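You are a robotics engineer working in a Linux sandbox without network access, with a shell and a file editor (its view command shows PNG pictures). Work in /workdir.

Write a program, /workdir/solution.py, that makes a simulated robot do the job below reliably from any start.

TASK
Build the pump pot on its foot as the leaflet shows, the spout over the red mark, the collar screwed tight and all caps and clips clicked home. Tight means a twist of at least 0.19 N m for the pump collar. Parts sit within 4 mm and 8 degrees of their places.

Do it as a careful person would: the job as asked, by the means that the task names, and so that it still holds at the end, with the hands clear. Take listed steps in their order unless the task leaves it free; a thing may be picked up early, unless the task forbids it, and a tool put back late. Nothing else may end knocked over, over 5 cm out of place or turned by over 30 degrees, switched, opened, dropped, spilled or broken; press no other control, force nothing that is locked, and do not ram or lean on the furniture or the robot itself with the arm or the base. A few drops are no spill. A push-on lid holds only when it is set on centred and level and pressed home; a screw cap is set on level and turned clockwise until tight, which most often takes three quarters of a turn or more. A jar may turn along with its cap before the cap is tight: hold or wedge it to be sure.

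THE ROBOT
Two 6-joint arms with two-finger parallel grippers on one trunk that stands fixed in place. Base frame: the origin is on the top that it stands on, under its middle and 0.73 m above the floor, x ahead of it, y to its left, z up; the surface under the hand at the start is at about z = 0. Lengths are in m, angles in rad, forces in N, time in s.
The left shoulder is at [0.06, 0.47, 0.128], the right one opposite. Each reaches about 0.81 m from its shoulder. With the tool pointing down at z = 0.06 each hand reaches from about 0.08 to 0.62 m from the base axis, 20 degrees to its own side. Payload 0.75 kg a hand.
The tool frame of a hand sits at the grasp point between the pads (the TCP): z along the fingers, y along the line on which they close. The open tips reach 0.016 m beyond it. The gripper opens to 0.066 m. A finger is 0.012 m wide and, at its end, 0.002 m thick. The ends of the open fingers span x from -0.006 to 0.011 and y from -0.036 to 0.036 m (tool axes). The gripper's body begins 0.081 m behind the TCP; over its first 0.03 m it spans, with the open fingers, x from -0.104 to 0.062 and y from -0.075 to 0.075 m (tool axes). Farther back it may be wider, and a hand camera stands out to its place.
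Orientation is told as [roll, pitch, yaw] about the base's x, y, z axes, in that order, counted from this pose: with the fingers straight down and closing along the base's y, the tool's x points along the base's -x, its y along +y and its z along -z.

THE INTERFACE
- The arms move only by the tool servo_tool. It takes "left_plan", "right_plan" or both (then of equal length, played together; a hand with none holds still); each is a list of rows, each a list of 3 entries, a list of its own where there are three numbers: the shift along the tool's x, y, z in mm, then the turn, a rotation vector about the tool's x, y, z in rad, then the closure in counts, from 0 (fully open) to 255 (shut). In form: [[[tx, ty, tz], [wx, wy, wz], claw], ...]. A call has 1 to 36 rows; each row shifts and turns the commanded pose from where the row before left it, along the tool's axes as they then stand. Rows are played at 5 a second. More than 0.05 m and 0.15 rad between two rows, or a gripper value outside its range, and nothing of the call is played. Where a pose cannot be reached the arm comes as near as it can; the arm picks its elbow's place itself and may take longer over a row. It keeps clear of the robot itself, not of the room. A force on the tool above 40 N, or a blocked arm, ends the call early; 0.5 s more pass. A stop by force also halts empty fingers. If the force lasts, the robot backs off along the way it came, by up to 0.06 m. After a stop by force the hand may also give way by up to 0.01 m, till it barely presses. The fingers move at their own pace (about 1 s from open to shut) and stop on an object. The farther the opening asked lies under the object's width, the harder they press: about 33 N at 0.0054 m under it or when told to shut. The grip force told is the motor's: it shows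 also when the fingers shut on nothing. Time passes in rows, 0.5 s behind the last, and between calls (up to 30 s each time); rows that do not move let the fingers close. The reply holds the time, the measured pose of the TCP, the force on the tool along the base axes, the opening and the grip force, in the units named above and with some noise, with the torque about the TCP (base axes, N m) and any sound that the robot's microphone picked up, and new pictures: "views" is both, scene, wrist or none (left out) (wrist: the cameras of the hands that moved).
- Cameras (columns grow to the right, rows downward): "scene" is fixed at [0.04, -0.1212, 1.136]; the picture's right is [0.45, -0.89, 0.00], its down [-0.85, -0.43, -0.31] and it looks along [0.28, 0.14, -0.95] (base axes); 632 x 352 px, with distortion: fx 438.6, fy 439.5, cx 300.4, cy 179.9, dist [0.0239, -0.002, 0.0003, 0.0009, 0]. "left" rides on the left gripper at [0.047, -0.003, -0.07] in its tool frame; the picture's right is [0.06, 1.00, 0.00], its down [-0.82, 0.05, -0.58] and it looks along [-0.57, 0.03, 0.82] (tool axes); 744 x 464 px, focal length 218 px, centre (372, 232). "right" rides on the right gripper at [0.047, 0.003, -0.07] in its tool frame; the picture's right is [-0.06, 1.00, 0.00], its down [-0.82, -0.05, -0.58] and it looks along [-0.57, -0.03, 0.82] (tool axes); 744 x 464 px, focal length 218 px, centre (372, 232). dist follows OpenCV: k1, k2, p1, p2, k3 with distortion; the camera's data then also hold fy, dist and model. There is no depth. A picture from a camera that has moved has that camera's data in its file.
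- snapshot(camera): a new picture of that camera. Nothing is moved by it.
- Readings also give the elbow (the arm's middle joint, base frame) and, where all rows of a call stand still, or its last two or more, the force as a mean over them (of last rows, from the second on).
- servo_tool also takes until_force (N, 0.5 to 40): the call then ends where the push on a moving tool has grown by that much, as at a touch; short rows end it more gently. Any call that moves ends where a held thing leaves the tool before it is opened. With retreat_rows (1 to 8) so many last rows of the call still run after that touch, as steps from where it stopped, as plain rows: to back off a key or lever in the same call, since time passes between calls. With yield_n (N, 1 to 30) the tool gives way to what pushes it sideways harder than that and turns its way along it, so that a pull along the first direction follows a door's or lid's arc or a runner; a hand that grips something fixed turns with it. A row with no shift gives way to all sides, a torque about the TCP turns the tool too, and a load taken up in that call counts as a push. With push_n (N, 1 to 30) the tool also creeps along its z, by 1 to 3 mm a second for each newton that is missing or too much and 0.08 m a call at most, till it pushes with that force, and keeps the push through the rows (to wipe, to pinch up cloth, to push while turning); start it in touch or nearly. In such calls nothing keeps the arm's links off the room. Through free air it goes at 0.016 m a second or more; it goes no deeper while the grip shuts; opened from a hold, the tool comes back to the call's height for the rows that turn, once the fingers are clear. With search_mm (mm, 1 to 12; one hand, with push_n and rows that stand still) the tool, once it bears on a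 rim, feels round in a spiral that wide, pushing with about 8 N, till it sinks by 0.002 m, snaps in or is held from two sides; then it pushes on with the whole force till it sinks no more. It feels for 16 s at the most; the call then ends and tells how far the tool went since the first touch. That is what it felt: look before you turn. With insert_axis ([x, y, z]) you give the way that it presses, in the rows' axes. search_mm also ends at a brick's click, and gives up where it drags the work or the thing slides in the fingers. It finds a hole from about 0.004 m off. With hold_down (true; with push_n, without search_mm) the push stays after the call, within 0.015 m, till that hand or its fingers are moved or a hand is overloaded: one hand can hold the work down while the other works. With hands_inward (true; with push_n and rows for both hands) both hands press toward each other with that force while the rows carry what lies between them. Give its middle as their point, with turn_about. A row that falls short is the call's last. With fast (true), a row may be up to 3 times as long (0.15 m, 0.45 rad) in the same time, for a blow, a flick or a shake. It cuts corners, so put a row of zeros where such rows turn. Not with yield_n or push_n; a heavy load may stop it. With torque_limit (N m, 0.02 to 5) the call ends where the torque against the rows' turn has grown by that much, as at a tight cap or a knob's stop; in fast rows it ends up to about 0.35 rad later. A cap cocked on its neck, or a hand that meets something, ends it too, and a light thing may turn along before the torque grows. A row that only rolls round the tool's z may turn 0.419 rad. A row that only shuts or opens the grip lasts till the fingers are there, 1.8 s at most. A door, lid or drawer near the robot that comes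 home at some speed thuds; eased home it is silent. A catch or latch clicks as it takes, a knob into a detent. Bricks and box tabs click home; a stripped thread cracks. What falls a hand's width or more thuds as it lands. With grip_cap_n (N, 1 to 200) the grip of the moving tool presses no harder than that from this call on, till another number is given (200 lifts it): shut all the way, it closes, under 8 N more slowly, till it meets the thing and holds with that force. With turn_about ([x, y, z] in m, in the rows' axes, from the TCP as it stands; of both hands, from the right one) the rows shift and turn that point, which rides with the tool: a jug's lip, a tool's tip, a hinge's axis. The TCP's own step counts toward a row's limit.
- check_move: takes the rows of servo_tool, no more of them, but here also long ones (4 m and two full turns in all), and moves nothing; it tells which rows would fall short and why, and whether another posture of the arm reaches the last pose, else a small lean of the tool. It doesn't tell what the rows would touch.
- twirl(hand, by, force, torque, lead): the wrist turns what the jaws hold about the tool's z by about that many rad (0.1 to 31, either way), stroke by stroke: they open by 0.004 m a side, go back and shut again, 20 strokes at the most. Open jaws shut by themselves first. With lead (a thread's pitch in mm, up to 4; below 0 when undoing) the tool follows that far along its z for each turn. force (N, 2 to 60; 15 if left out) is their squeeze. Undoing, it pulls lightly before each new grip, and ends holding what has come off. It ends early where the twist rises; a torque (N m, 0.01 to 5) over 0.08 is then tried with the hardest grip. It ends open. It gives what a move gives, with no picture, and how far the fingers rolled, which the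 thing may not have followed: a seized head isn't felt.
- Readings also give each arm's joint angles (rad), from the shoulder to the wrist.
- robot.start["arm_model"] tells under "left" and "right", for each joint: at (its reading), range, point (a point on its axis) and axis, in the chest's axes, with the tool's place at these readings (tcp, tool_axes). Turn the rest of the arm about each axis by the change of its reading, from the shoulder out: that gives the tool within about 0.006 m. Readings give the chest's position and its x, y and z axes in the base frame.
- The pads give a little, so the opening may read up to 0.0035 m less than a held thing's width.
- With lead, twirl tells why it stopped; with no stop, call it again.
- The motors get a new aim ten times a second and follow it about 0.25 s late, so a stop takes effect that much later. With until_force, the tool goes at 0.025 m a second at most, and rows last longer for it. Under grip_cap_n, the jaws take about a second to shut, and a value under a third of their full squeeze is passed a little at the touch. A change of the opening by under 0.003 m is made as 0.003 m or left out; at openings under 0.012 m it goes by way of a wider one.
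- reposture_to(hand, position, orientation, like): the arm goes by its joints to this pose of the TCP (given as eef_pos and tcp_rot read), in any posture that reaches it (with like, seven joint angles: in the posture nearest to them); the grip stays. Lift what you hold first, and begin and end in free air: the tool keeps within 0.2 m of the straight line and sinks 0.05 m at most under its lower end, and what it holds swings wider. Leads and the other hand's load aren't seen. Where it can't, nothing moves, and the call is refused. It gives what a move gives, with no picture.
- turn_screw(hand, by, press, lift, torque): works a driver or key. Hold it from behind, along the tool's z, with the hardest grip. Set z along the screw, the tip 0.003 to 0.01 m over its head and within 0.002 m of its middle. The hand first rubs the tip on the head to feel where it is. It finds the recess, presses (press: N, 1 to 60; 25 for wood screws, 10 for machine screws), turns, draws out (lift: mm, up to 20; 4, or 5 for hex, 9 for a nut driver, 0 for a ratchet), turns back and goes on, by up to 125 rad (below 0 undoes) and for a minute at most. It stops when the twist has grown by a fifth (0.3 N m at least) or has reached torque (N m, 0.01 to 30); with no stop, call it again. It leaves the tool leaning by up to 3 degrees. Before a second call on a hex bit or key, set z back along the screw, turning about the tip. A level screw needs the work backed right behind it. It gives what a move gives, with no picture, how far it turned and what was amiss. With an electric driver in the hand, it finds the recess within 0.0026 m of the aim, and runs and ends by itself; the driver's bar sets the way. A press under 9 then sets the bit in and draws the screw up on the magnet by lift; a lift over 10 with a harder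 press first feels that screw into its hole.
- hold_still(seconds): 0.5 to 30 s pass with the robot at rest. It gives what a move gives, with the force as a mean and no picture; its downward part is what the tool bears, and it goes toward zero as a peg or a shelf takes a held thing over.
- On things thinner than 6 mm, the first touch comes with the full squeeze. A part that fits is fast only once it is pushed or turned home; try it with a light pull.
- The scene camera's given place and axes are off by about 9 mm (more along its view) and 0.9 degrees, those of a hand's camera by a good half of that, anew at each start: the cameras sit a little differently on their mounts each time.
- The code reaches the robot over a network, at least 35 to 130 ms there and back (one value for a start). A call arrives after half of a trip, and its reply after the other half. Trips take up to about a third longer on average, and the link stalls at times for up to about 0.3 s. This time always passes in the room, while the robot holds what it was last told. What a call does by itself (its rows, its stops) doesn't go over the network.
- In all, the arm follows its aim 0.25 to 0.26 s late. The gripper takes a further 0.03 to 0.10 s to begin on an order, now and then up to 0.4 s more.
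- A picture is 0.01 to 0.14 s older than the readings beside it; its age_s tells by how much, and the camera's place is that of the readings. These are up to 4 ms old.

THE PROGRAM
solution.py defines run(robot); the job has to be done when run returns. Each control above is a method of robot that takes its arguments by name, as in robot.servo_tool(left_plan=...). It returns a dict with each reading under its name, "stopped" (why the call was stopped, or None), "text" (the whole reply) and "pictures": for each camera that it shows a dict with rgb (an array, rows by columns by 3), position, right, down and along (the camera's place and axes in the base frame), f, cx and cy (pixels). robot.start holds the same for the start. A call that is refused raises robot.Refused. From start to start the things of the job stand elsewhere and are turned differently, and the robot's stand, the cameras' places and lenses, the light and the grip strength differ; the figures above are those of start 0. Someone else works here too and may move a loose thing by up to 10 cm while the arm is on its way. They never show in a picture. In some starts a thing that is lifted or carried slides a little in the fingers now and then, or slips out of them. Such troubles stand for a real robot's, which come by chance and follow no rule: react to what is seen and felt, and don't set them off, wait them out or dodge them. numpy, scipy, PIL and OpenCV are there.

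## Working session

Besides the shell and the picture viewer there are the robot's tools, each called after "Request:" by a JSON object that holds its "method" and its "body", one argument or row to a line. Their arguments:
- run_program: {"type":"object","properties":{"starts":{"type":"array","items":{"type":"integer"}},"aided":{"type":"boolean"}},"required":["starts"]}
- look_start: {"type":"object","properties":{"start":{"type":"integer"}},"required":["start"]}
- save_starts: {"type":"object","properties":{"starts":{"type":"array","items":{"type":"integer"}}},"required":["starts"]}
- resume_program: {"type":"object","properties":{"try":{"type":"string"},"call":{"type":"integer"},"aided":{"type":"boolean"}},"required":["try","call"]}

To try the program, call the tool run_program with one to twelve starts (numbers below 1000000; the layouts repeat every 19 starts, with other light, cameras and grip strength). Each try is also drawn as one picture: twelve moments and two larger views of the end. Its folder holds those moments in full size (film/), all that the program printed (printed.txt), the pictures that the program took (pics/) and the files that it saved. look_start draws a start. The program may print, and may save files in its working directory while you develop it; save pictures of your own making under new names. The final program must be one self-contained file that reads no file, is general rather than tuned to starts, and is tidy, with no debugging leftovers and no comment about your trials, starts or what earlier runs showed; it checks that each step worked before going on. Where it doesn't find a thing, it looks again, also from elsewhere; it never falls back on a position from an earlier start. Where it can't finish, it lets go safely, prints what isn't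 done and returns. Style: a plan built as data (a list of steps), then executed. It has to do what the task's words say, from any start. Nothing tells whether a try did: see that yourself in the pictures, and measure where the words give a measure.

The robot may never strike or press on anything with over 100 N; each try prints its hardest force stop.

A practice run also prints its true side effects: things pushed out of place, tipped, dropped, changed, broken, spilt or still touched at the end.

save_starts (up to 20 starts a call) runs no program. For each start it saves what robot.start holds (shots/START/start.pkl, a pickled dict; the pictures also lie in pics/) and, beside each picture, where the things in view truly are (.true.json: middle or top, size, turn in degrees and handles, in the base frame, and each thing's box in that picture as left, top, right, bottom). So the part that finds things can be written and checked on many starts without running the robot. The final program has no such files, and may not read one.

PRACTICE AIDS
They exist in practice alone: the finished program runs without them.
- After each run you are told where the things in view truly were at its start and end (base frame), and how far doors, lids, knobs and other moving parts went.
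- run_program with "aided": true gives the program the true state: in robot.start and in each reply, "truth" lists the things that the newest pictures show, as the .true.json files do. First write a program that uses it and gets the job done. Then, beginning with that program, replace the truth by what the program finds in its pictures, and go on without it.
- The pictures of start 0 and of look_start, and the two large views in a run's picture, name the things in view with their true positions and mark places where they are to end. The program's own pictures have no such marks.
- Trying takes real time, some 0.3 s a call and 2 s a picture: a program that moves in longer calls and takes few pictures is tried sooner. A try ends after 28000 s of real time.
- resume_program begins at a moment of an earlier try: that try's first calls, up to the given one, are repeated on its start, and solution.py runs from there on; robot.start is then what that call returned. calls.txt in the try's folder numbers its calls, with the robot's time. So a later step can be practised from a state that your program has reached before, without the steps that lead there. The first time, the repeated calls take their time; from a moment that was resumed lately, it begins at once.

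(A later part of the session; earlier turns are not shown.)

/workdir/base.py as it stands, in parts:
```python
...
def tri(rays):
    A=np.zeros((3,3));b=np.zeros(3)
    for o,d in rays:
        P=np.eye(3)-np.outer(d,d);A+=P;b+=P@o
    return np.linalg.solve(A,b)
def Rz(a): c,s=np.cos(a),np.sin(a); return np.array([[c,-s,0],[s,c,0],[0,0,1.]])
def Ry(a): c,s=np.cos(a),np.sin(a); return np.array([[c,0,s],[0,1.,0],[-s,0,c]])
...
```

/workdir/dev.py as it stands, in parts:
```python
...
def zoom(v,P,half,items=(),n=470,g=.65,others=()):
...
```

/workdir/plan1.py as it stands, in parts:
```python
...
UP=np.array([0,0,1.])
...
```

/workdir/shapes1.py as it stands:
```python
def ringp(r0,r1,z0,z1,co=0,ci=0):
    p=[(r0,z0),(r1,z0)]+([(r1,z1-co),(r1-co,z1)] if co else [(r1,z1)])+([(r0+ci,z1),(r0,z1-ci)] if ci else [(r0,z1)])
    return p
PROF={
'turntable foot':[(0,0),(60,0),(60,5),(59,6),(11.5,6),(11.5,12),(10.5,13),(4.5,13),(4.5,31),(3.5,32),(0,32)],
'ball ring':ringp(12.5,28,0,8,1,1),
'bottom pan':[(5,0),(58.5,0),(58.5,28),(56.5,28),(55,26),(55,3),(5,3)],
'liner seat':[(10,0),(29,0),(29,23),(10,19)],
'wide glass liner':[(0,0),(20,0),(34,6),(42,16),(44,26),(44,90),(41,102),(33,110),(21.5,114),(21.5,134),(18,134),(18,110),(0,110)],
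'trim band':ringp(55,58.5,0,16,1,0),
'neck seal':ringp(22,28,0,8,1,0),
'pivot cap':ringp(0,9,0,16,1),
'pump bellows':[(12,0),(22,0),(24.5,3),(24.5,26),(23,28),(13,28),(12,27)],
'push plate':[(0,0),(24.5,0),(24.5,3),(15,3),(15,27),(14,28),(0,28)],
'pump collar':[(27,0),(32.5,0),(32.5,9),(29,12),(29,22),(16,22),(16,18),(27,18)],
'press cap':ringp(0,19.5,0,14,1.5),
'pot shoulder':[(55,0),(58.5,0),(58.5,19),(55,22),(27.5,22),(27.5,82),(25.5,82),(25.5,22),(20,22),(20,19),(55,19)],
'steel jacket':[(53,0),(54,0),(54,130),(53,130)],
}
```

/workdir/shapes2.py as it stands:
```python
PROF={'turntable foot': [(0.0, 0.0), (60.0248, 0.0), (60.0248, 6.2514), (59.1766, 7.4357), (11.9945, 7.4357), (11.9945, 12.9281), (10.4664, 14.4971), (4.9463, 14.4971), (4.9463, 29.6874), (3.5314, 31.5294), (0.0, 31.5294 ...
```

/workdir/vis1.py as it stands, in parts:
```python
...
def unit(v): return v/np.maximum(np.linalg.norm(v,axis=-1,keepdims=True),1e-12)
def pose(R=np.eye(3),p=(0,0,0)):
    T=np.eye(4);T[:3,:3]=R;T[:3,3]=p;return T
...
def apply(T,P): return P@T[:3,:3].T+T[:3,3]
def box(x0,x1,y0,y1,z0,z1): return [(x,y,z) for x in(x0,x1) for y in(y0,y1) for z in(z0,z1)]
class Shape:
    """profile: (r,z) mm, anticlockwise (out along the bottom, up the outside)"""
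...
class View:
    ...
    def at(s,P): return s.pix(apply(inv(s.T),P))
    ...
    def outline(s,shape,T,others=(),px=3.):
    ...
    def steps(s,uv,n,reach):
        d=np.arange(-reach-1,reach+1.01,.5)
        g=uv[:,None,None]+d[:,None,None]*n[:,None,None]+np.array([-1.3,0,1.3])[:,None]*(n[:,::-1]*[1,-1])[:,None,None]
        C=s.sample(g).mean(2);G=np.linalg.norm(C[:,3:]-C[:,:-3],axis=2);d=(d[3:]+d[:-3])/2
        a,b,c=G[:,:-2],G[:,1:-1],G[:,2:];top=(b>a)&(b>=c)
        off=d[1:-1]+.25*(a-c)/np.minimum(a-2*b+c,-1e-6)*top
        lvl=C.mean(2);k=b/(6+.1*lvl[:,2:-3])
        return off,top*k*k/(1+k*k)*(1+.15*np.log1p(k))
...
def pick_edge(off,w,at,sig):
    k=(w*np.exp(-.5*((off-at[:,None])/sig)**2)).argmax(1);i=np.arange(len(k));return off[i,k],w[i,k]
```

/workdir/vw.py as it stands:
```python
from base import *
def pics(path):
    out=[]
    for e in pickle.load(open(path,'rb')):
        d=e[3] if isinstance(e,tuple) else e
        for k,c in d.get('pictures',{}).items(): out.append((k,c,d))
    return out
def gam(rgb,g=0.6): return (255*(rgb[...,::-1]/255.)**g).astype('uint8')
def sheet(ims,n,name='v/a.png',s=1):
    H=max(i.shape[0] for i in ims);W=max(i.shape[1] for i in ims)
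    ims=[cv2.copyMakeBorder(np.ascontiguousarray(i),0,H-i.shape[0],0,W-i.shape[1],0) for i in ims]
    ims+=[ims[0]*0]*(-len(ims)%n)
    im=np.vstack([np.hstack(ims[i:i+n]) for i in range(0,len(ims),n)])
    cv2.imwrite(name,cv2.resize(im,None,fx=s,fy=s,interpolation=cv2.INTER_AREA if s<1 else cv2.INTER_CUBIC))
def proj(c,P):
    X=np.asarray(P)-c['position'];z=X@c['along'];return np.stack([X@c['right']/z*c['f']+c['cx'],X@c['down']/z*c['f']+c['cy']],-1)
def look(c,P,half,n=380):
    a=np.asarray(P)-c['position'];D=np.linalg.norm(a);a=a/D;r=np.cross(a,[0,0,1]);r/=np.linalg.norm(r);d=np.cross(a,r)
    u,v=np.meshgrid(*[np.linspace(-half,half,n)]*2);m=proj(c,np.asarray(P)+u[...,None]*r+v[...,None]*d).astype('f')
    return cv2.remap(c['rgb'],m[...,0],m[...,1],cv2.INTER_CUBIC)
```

View /workdir/start0/pics/000_scene.png

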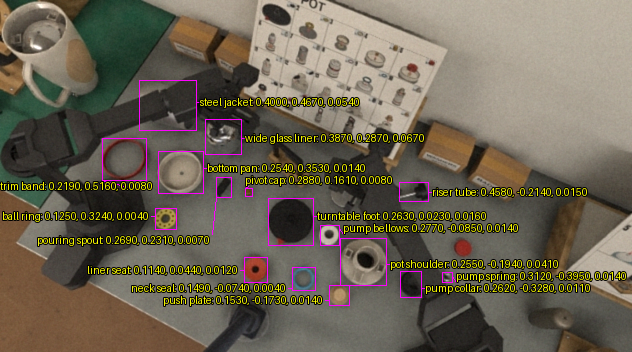

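View /workdir/v/leaf2.png

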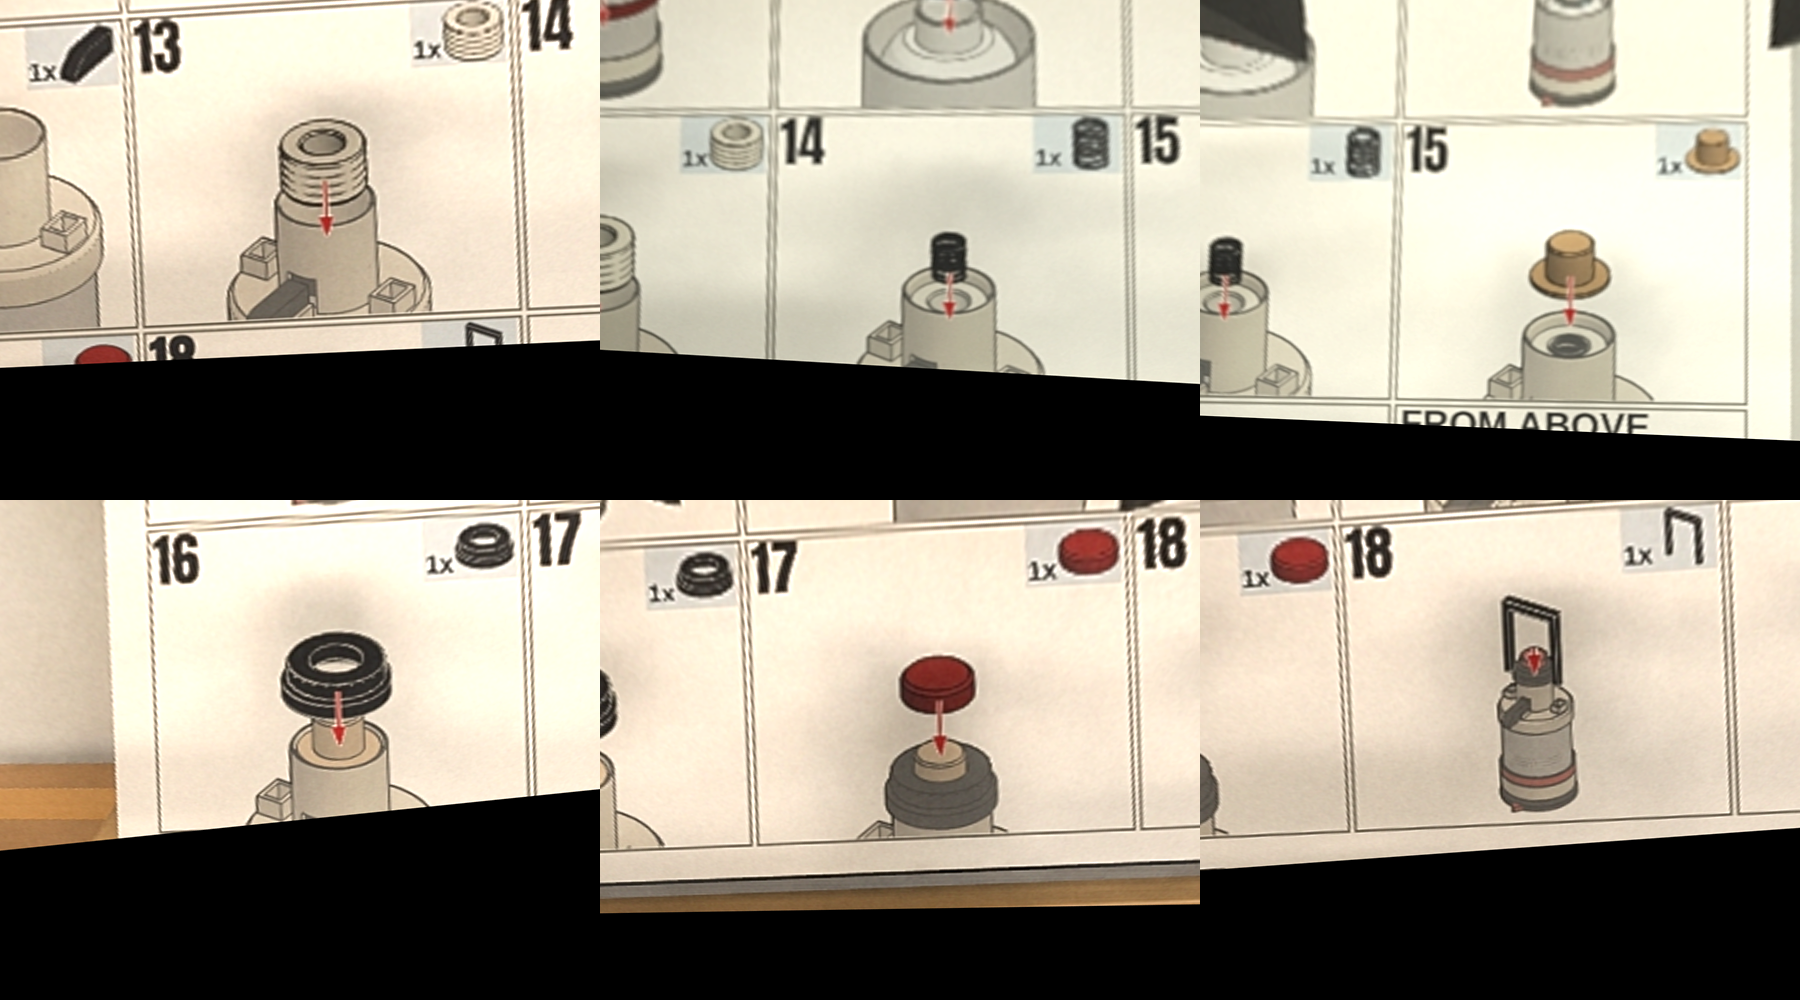

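View /workdir/runs/007_start1/film.png

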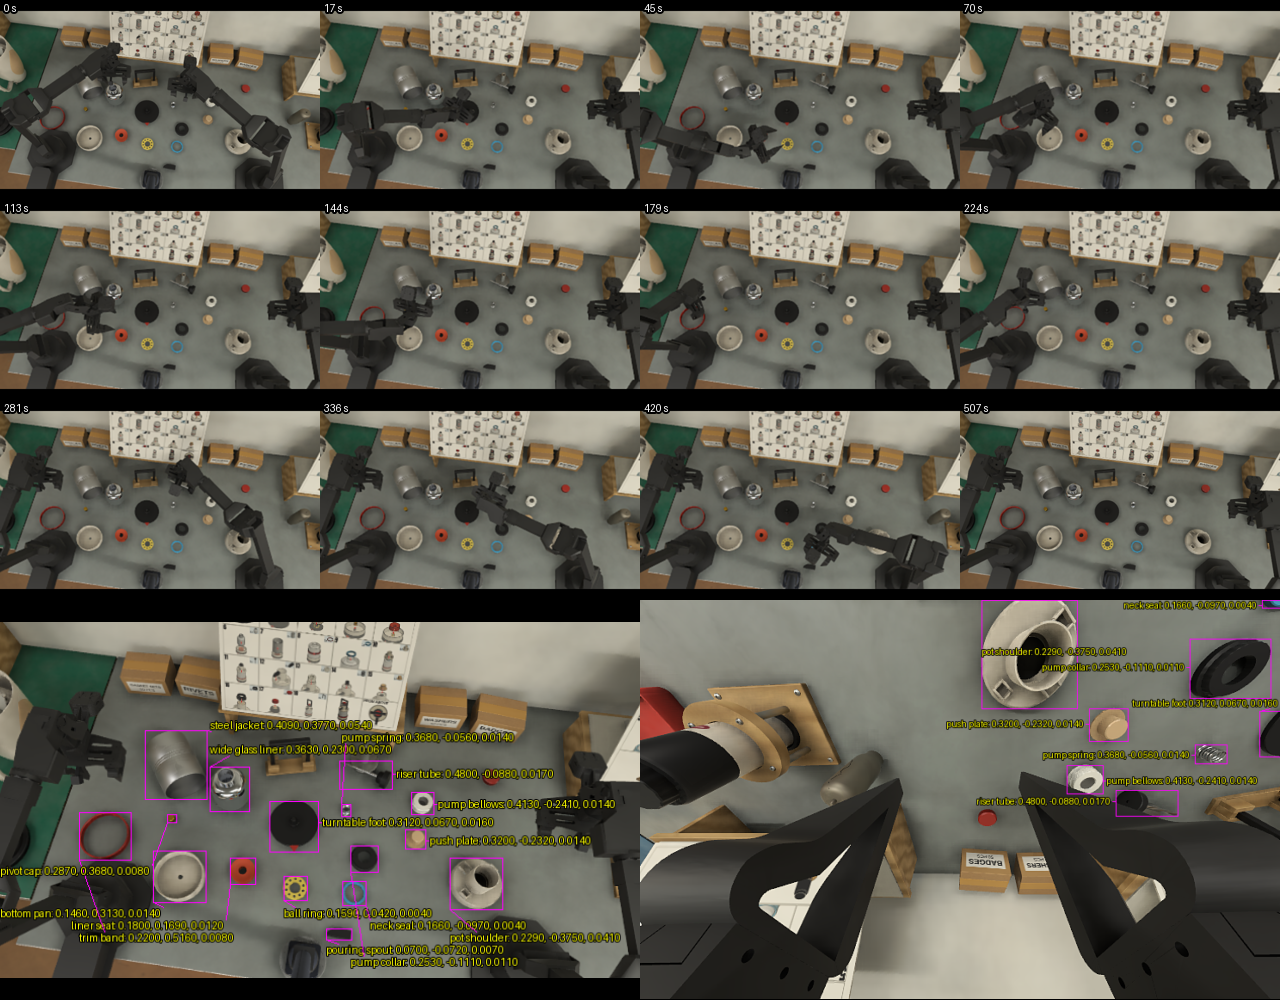

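View /workdir/v/leaf1.png

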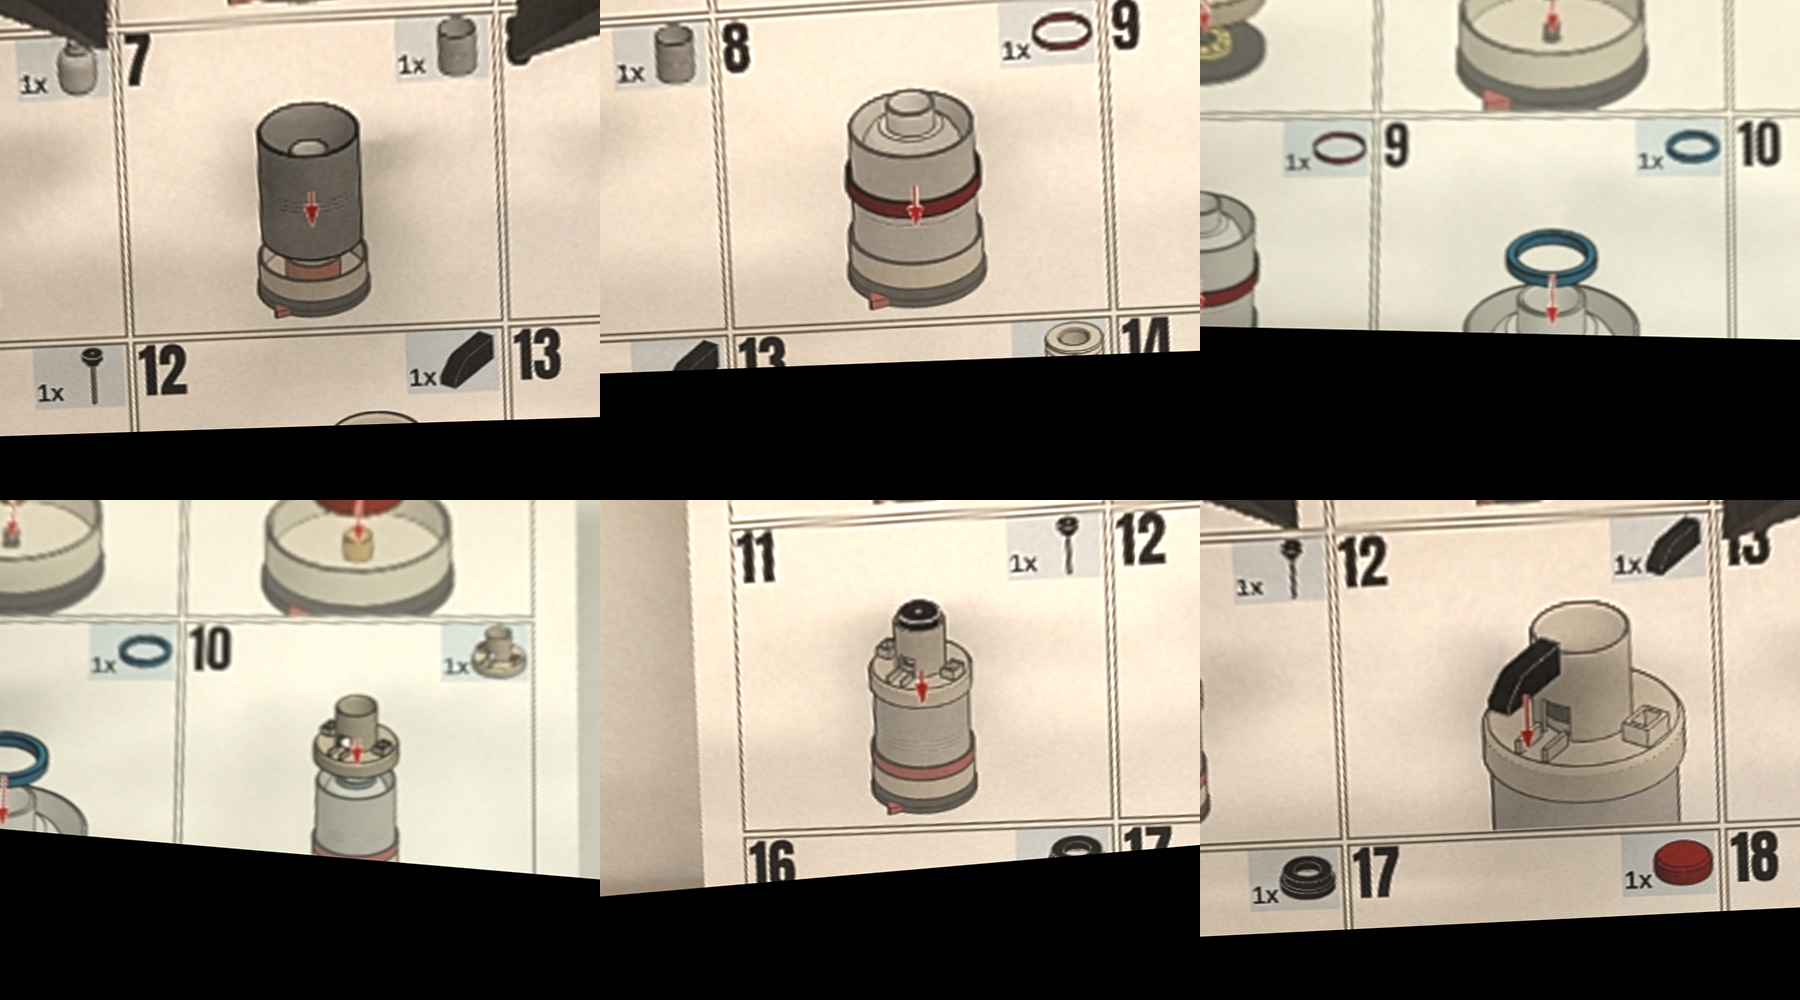

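View /workdir/v/leaf3.png

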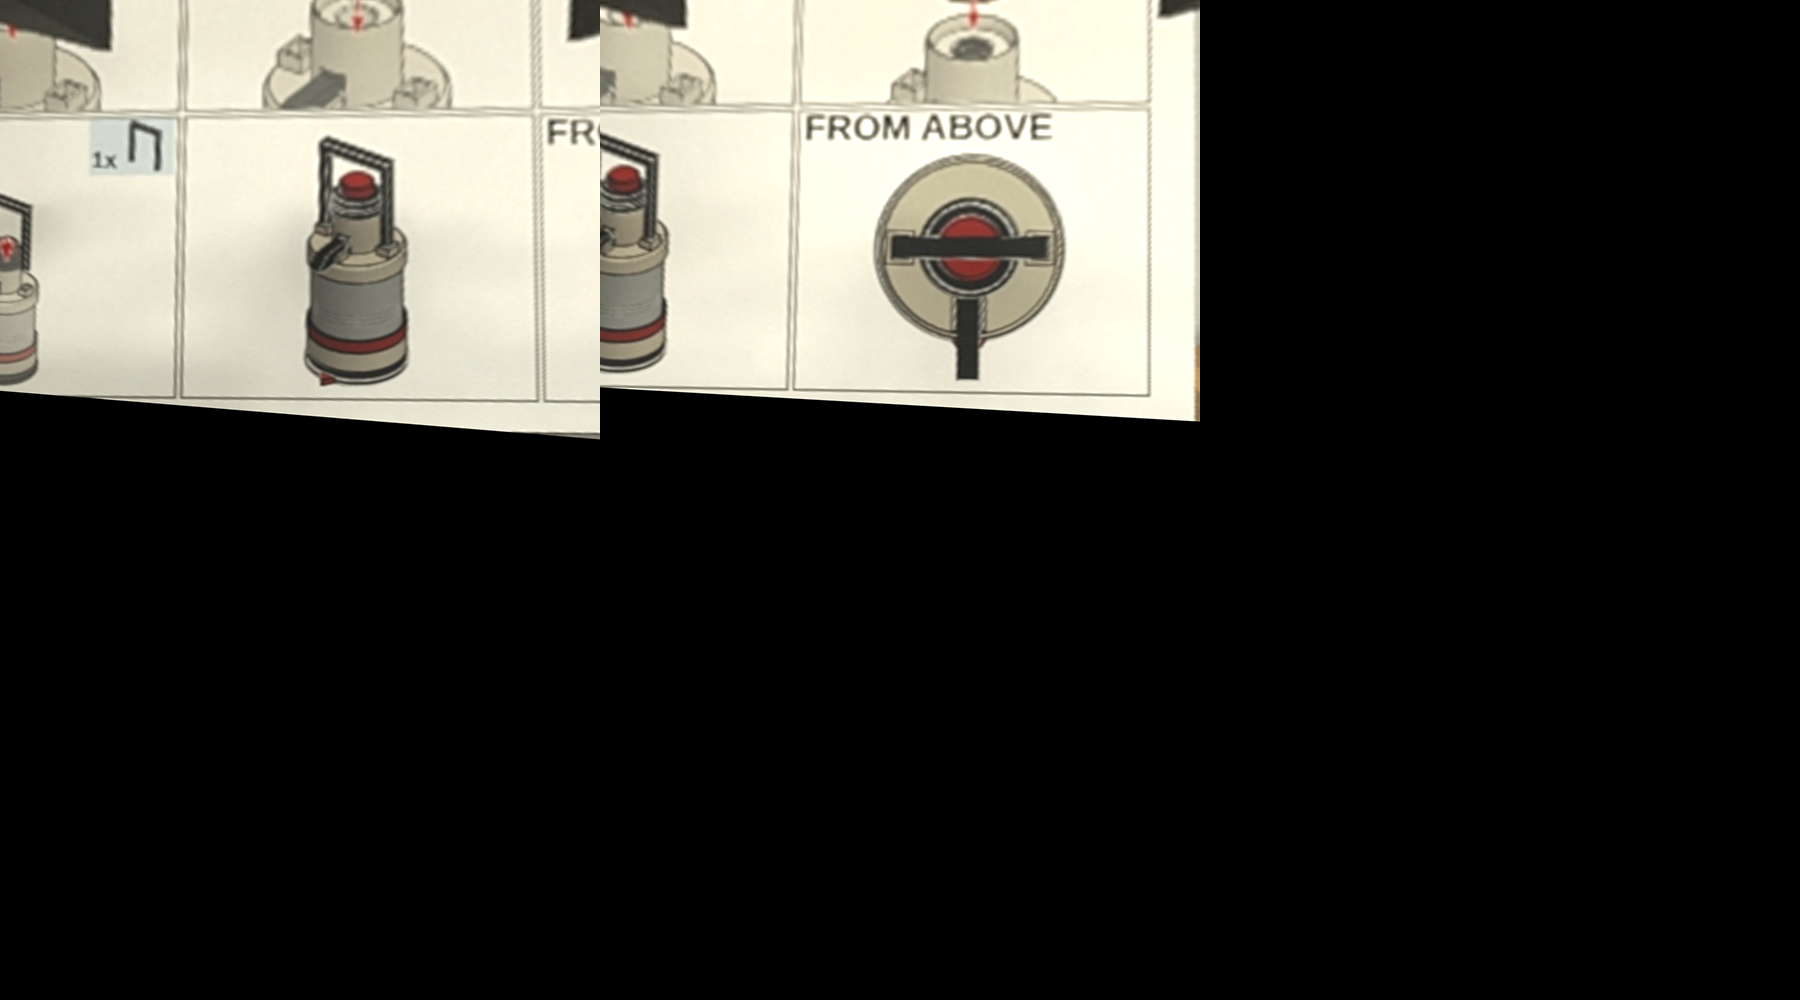

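```bash
cd /workdir && cat > t.py <<'E'
from dev import *
exec(open('shapes2.py').read())
V,T=pickle.load(open('v/V2.pkl','rb'))
print(list(T))
for t in V[0].d['truth']:
    if t['name'] in('pot shoulder','pouring spout','riser tube','pump spring'): print(t)
ims=[zoom(V[i-1],T['pot shoulder'][:3,3]+UP*.035,.075,n=520) for i in range(51,56)]
ims.append(zoom(V[63-1],[.52,-.086,.02],.06,n=520))
sheet(ims,3)
E
python t.py
```

```text
['turntable foot', 'ball ring', 'bottom pan', 'liner seat', 'wide glass liner', 'trim band', 'neck seal', 'pump bellows', 'push plate', 'pivot cap', 'pot shoulder', 'pump collar', 'press cap']
{'name': 'riser tube', 'centre': [0.48, -0.088, 0.017], 'size': [0.047, 0.047, 0.134], 'yaw': -19.0, 'tilt': 83, 'foot_top_z': [-0.019, 0.052]}
{'name': 'pump spring', 'centre': [0.368, -0.056, 0.014], 'size': [0.022, 0.022, 0.027], 'yaw': 47.0, 'tilt': 0, 'foot_top_z': [0.0, 0.027]}
{'name': 'pot shoulder', 'centre': [0.229, -0.375, 0.041], 'size': [0.117, 0.117, 0.082], 'yaw': 137.0, 'tilt': 0, 'foot_top_z': [0.0, 0.082]}
{'name': 'pouring spout', 'centre': [0.07, -0.072, 0.007], 'size': [0.014, 0.054, 0.02], 'yaw': 136.0, 'tilt': 90, 'foot_top_z': [0.0, 0.014]}
```

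View /workdir/v/a.png

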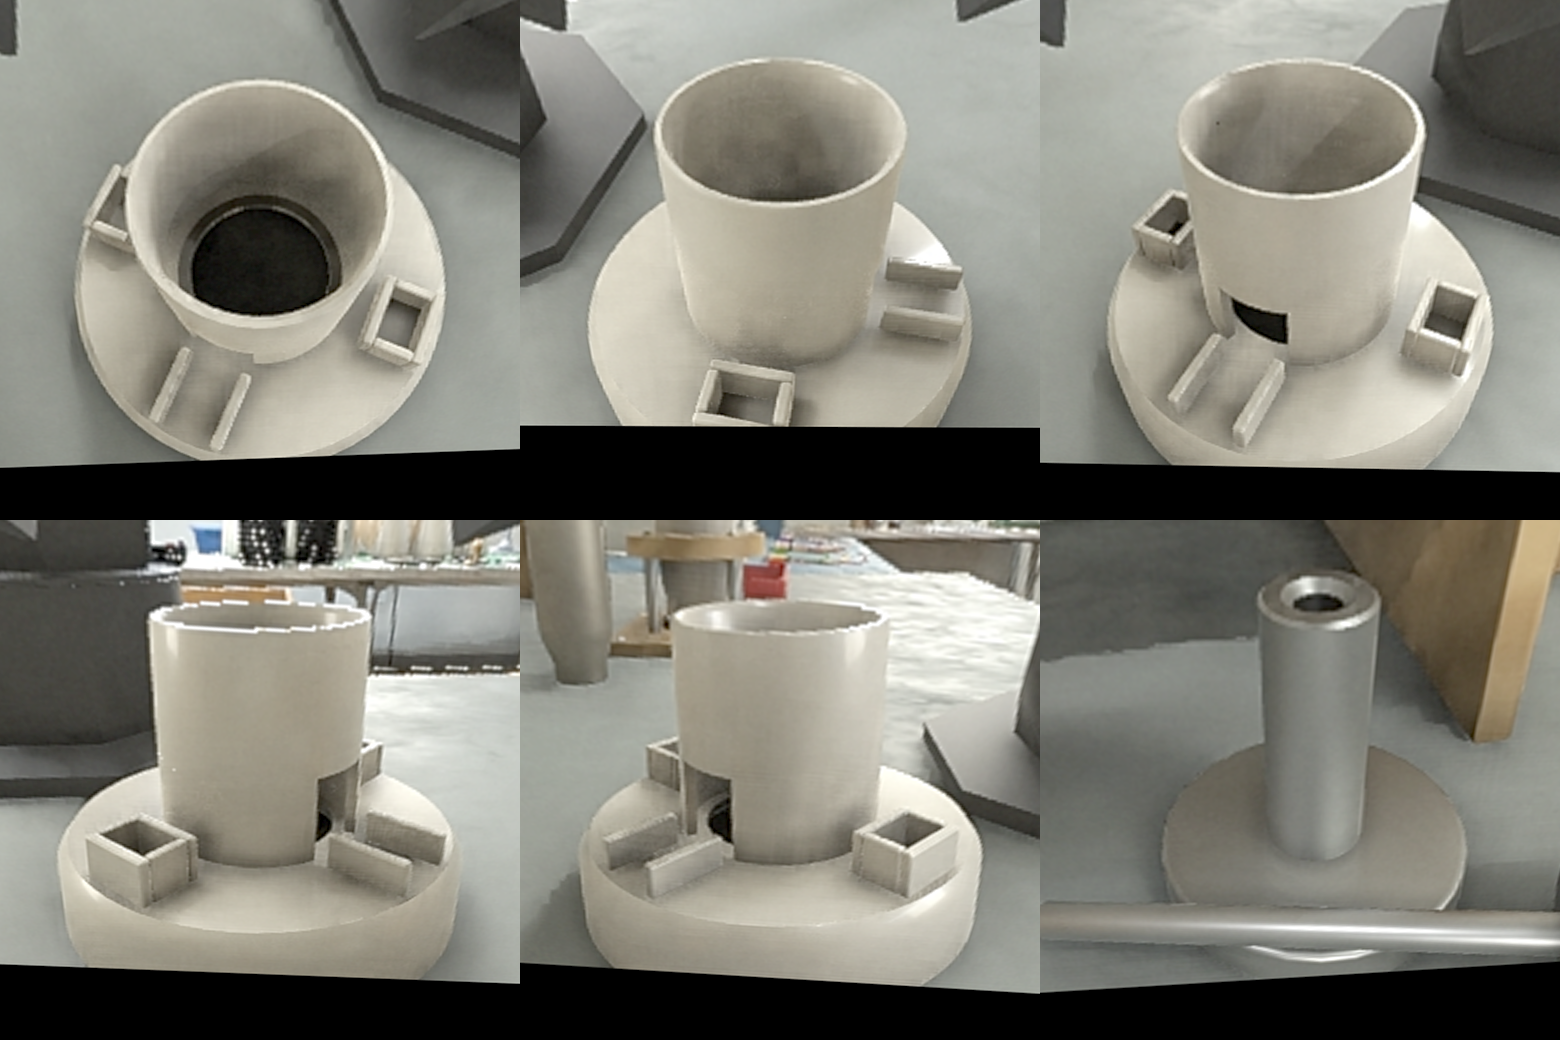

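```bash
cd /workdir && cat >> dev.py <<'E'
def ortho(v,T,ax,val,rng,ppm=5,g=.65):
    """plane local axis ax = val (mm); rng=(a0,a1,b0,b1) mm; with a 10 mm tick grid"""
    a=np.arange(rng[0],rng[1],1/ppm);b=np.arange(rng[3],rng[2],-1/ppm);A,B=np.meshgrid(a,b);P=np.zeros(A.shape+(3,));i,j=[k for k in range(3) if k!=ax]
    P[...,i]=A;P[...,j]=B;P[...,ax]=val;m=v.at(apply(T,P/1000)).astype('f')
    im=np.ascontiguousarray(gam(cv2.remap(v.rgb,m[...,0],m[...,1],cv2.INTER_CUBIC),g))
    for x in range(int(np.ceil(rng[0]/10))*10,int(rng[1]),10):
        cv2.putText(im,str(x),(int((x-rng[0])*ppm)-8,10),0,.33,(0,0,255))
        for y in range(int(np.ceil(rng[2]/10))*10,int(rng[3]),10):
            cv2.circle(im,(int((x-rng[0])*ppm),int((rng[3]-y)*ppm)),1,(0,0,255),-1);cv2.putText(im,str(y),(0,int((rng[3]-y)*ppm)+3),0,.33,(0,0,255))
    return im
E
cat > t.py <<'E'
from dev import *
exec(open('shapes2.py').read())
V,T=pickle.load(open('v/V2.pkl','rb'))
Ts=T['pot shoulder']
ims=[ortho(V[i-1],Ts,2,z,(-62,62,-62,30),4) for z in(30,35) for i in (51,52,53)]
sheet(ims,3)
E
python t.py
```

```text
(no output)
```

View /workdir/v/a.png

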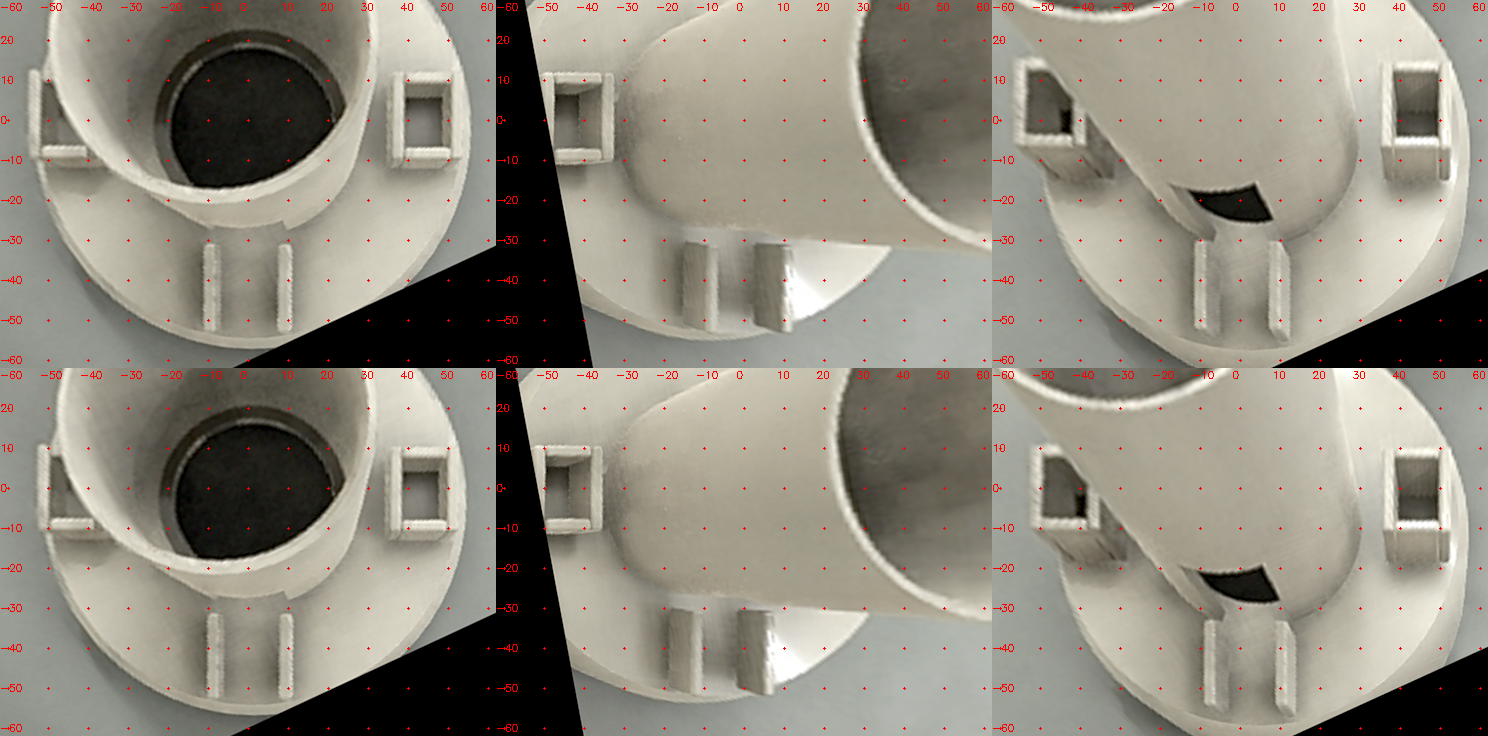

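```bash
cd /workdir && cat > t.py <<'E'
from dev import *
exec(open('shapes2.py').read())
V,T=pickle.load(open('v/V2.pkl','rb'))
ims=[zoom(V[i-1],[.07,-.072,.007],.04,n=390,g=.5) for i in range(56,60)]
ims+=[zoom(V[i-1],[.48,-.088,.017],.085,n=390,g=.5) for i in range(38,42)]
ims+=[zoom(V[i-1],[.49,.105,.05],.1,n=390,g=.5) for i in range(33,35)]
ims+=[zoom(V[i-1],[.368,-.056,.014],.025,n=390) for i in (45,47)]
sheet(ims,4)
E
python t.py
```

```text
(no output)
```

View /workdir/v/a.png

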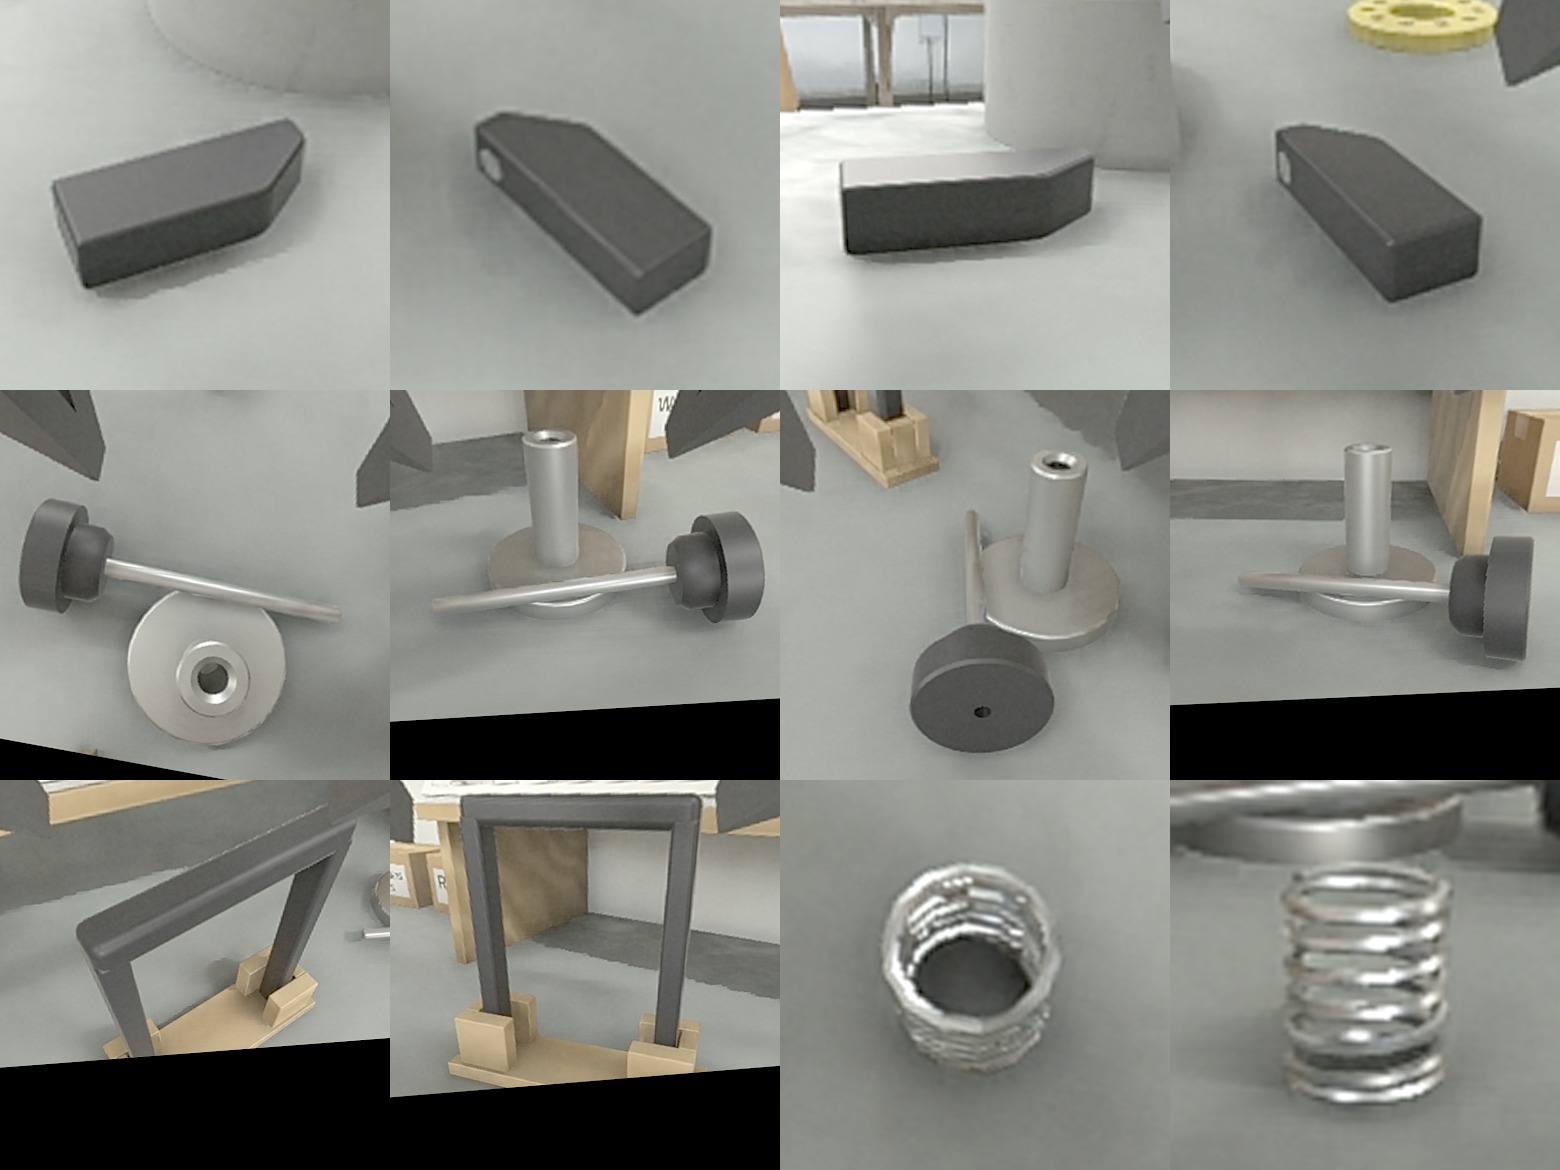

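```bash
cd /workdir && cat > pf.py <<'E'
from dev import *
from scipy.spatial import cKDTree
def pfit(make,x0,views,sigs=(4,3,2,1.5,1,1,.8),prior=3.,others=()):
    """make(x)->(Shape,T); x in mm / deg"""
    x=np.array(x0,float)
    for sig in sigs:
        S,T=make(x);data=[]
        for v in views:
            p,uv,n,sil,I=v.outline(S,T,others,px=2.5)
            if len(p)<5: data.append(None);continue
            o,w=pick_edge(*v.steps(uv,n,int(sig*2.5)+1),np.zeros(len(p)),sig);w=w/(1+(o/sig*1.5)**2)**2
            data.append((uv,n,I,o,w))
        J=[]
        for k in range(len(x)):
            y=x.copy();y[k]+=.1;S2,T2=make(y);col=[]
            for v,D in zip(views,data):
                if D is None: continue
                p,uv,n,sil,I=v.outline(S2,T2,px=2.5);d,i=cKDTree(np.c_[uv,n*20]).query(np.c_[D[0],D[1]*20])
                col.append(((uv[i]-D[0])*unit(n[i]+D[1])).sum(1)*(d<3)/.1)
            J.append(np.concatenate(col))
        J=np.clip(np.array(J).T,-8,8);o=np.concatenate([D[3] for D in data if D]);w=np.concatenate([D[4] for D in data if D])
        x+=np.linalg.solve(J.T@(J*w[:,None])+np.eye(len(x))/prior**2*10,J.T@(w*o))
    print(x.round(1),'inl',((abs(o)<1)*(w>.1)).mean().round(2));return x
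def prism(poly,x0,x1): return [(x,y,z) for x in(x0,x1) for y,z in poly]
E
cat > t.py <<'E'
from pf import *
exec(open('shapes2.py').read())
V,T=pickle.load(open('v/V2.pkl','rb'))
def sh(x):
    a,b,c,d,e,f,g,h,i,j,k,yaw=x;B=[]
    for s in(-1,1):
        B+=[box(s*a,s*b,c,d,22.5,e),box(s*f,s*g,-j,j,22.5,k),box(s*h,s*(h+g-f),-j,j,22.5,k),box(s*g,s*h,-j,-i,22.5,k),box(s*g,s*h,i,j,22.5,k)]
    return Shape(PROF['pot shoulder'],B),T['pot shoulder']@pose(Rz(np.radians(yaw)))
x=pfit(sh,[7.7,10.7,-52,-30.5,30.5,36,39,49,7.7,10.5,34.5,0],V[50:55],sigs=(1.5,1,1,.8))
ims=[zoom(V[i-1],T['pot shoulder'][:3,3]+UP*.025,.065,[sh(x)],n=390) for i in (51,55)]
print(ortho(V[55],pose(p=[.07,-.072,0]),2,14,(-35,35,-35,35),5).shape)
ims+=[ortho(V[55],pose(p=[.07,-.072,0]),2,14,(-35,35,-35,35),5.5),ortho(V[37],pose(p=[.48,-.088,0]),2,17,(-60,80,-70,70),2.7)]
a=[tri([(V[i].T[:3,3],unit(V[i].T[:3,:3]@np.r_[(np.array(u)-V[i].c)/V[i].f,1]))for i,u in L]) for L in[]]
ims+=[ortho(V[i],pose(p=[.49,.105,0]),2,z,(-70,70,-70,70),2.7) for i in(32,33) for z in(30,130)]
sheet(ims,4)
E
python t.py
```

```text
[  7.8  10.7 -52.4 -31.1  31.2  35.7  39.   49.1   7.8  10.5  34.8  -0.2] inl 0.79
(350, 350, 3)
```

View /workdir/v/a.png

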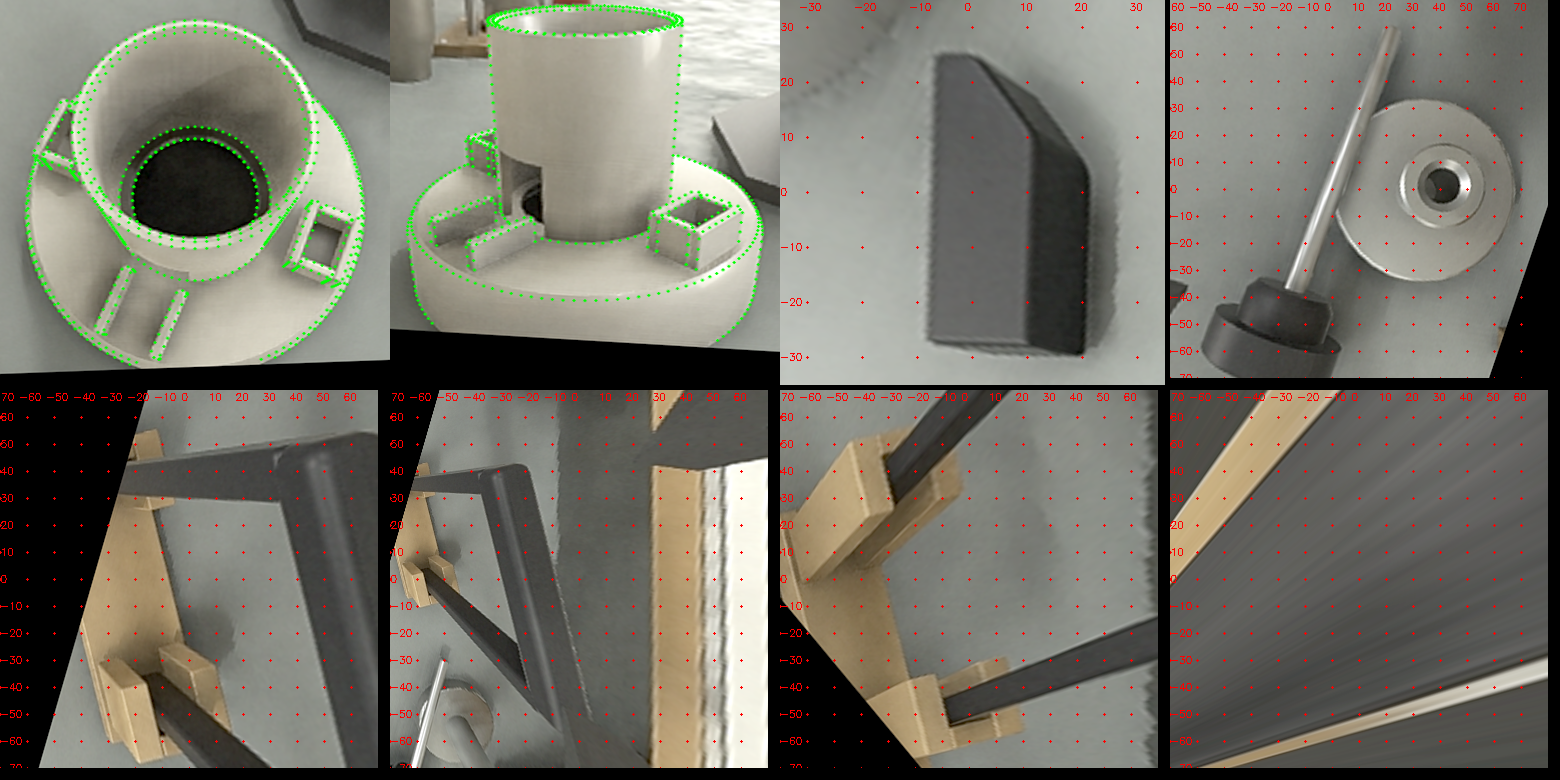

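```bash
cd /workdir && cat > t.py <<'E'
from pf import *
exec(open('shapes2.py').read())
V,T=pickle.load(open('v/V2.pkl','rb'))
D=np.radians
def spout(x):
    L,H,W,a,b,px,py,yaw=x
    return Shape([],[prism([(L/2,0),(L/2,H),(-L/2+a,H),(-L/2,b),(-L/2,0)],-W/2,W/2)]),pose(Rz(D(yaw))@Ry(-np.pi/2),[px/1e3,py/1e3,W/2e3])
x=pfit(spout,[53,18.5,14,15,8,62,-73,179],V[55:59])
ims=[zoom(V[i],[.07,-.072,.007],.04,[spout(x)],n=390,g=.5) for i in (55,56)]
def riser(x):
    r0,z1,r1,z1b,r2,z2,r3,z3,z4,r4,px,py,pz,yaw,tilt=x
    return Shape([(0,0),(r0,0),(r0,z1),(r1,z1),(r2,z1b),(r2,z2),(r3,z2),(r3,z3),(r4,z4),(0,z4)]),pose(Rz(D(yaw))@Ry(D(tilt)),[px/1e3,py/1e3,pz/1e3])@pose(p=[0,0,-.067])
y=pfit(riser,[4,101,13,106,16.5,119,23.5,132,134,22,480,-88,17,-109,83],V[37:41]+V[62:64])
ims+=[zoom(V[i],[.48,-.088,.017],.085,[riser(y)],n=390,g=.5) for i in (37,38)]
def stand(x):
    r0,z0,r1,z1,r2,px,py=x
    return Shape([(0,0),(r0,0),(r0,z0-1),(r0-1,z0),(r1,z0),(r1,z1-1),(r1-1,z1),(r2+2,z1),(r2,z1-2),(r2,z0),(0,z0)]),pose(p=[px/1e3,py/1e3,0])
z=pfit(stand,[35,8,11,65,5,513,-89],V[37:41]+V[62:64],others=[riser(y)])
ims+=[zoom(V[i],[.513,-.088,.03],.06,[stand(z)],n=390,g=.5) for i in (39,)]
def handle(x):
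    a,b,t,z0,z1,px,py,yaw=x
    return Shape([],[box(a,b,-t,t,6,z0),box(-a,-b,-t,t,6,z0),box(-b,b,-t,t,z0,z1)]),pose(Rz(D(yaw)),[px/1e3,py/1e3,0])
w=pfit(handle,[40,48,7,110,122,471,99,100],[V[i] for i in(32,33,3,2,1,39,40)],sigs=(8,8,6,4,3,2,1.5,1,1))
ims+=[zoom(V[i],[.475,.1,.06],.1,[handle(w)],n=390,g=.5) for i in (32,33,39)]
sheet(ims,4)
E
python t.py
```

```text
[ 53.3  18.5  13.3  14.6   7.1  61.1 -72.1 178.7] inl 0.87
[   3.9  100.5   12.7  106.7   16.   119.1   23.3  132.3  132.9   22.5  479.6  -89.1   15.9 -110.1   83.1] inl 0.73
[ 35.9   8.9  10.9  65.6   4.8 514.5 -88.2] inl 0.68
[ 39.4  48.8   5.9 111.9 121.6 472.8  99.7 103.8] inl 0.68
```

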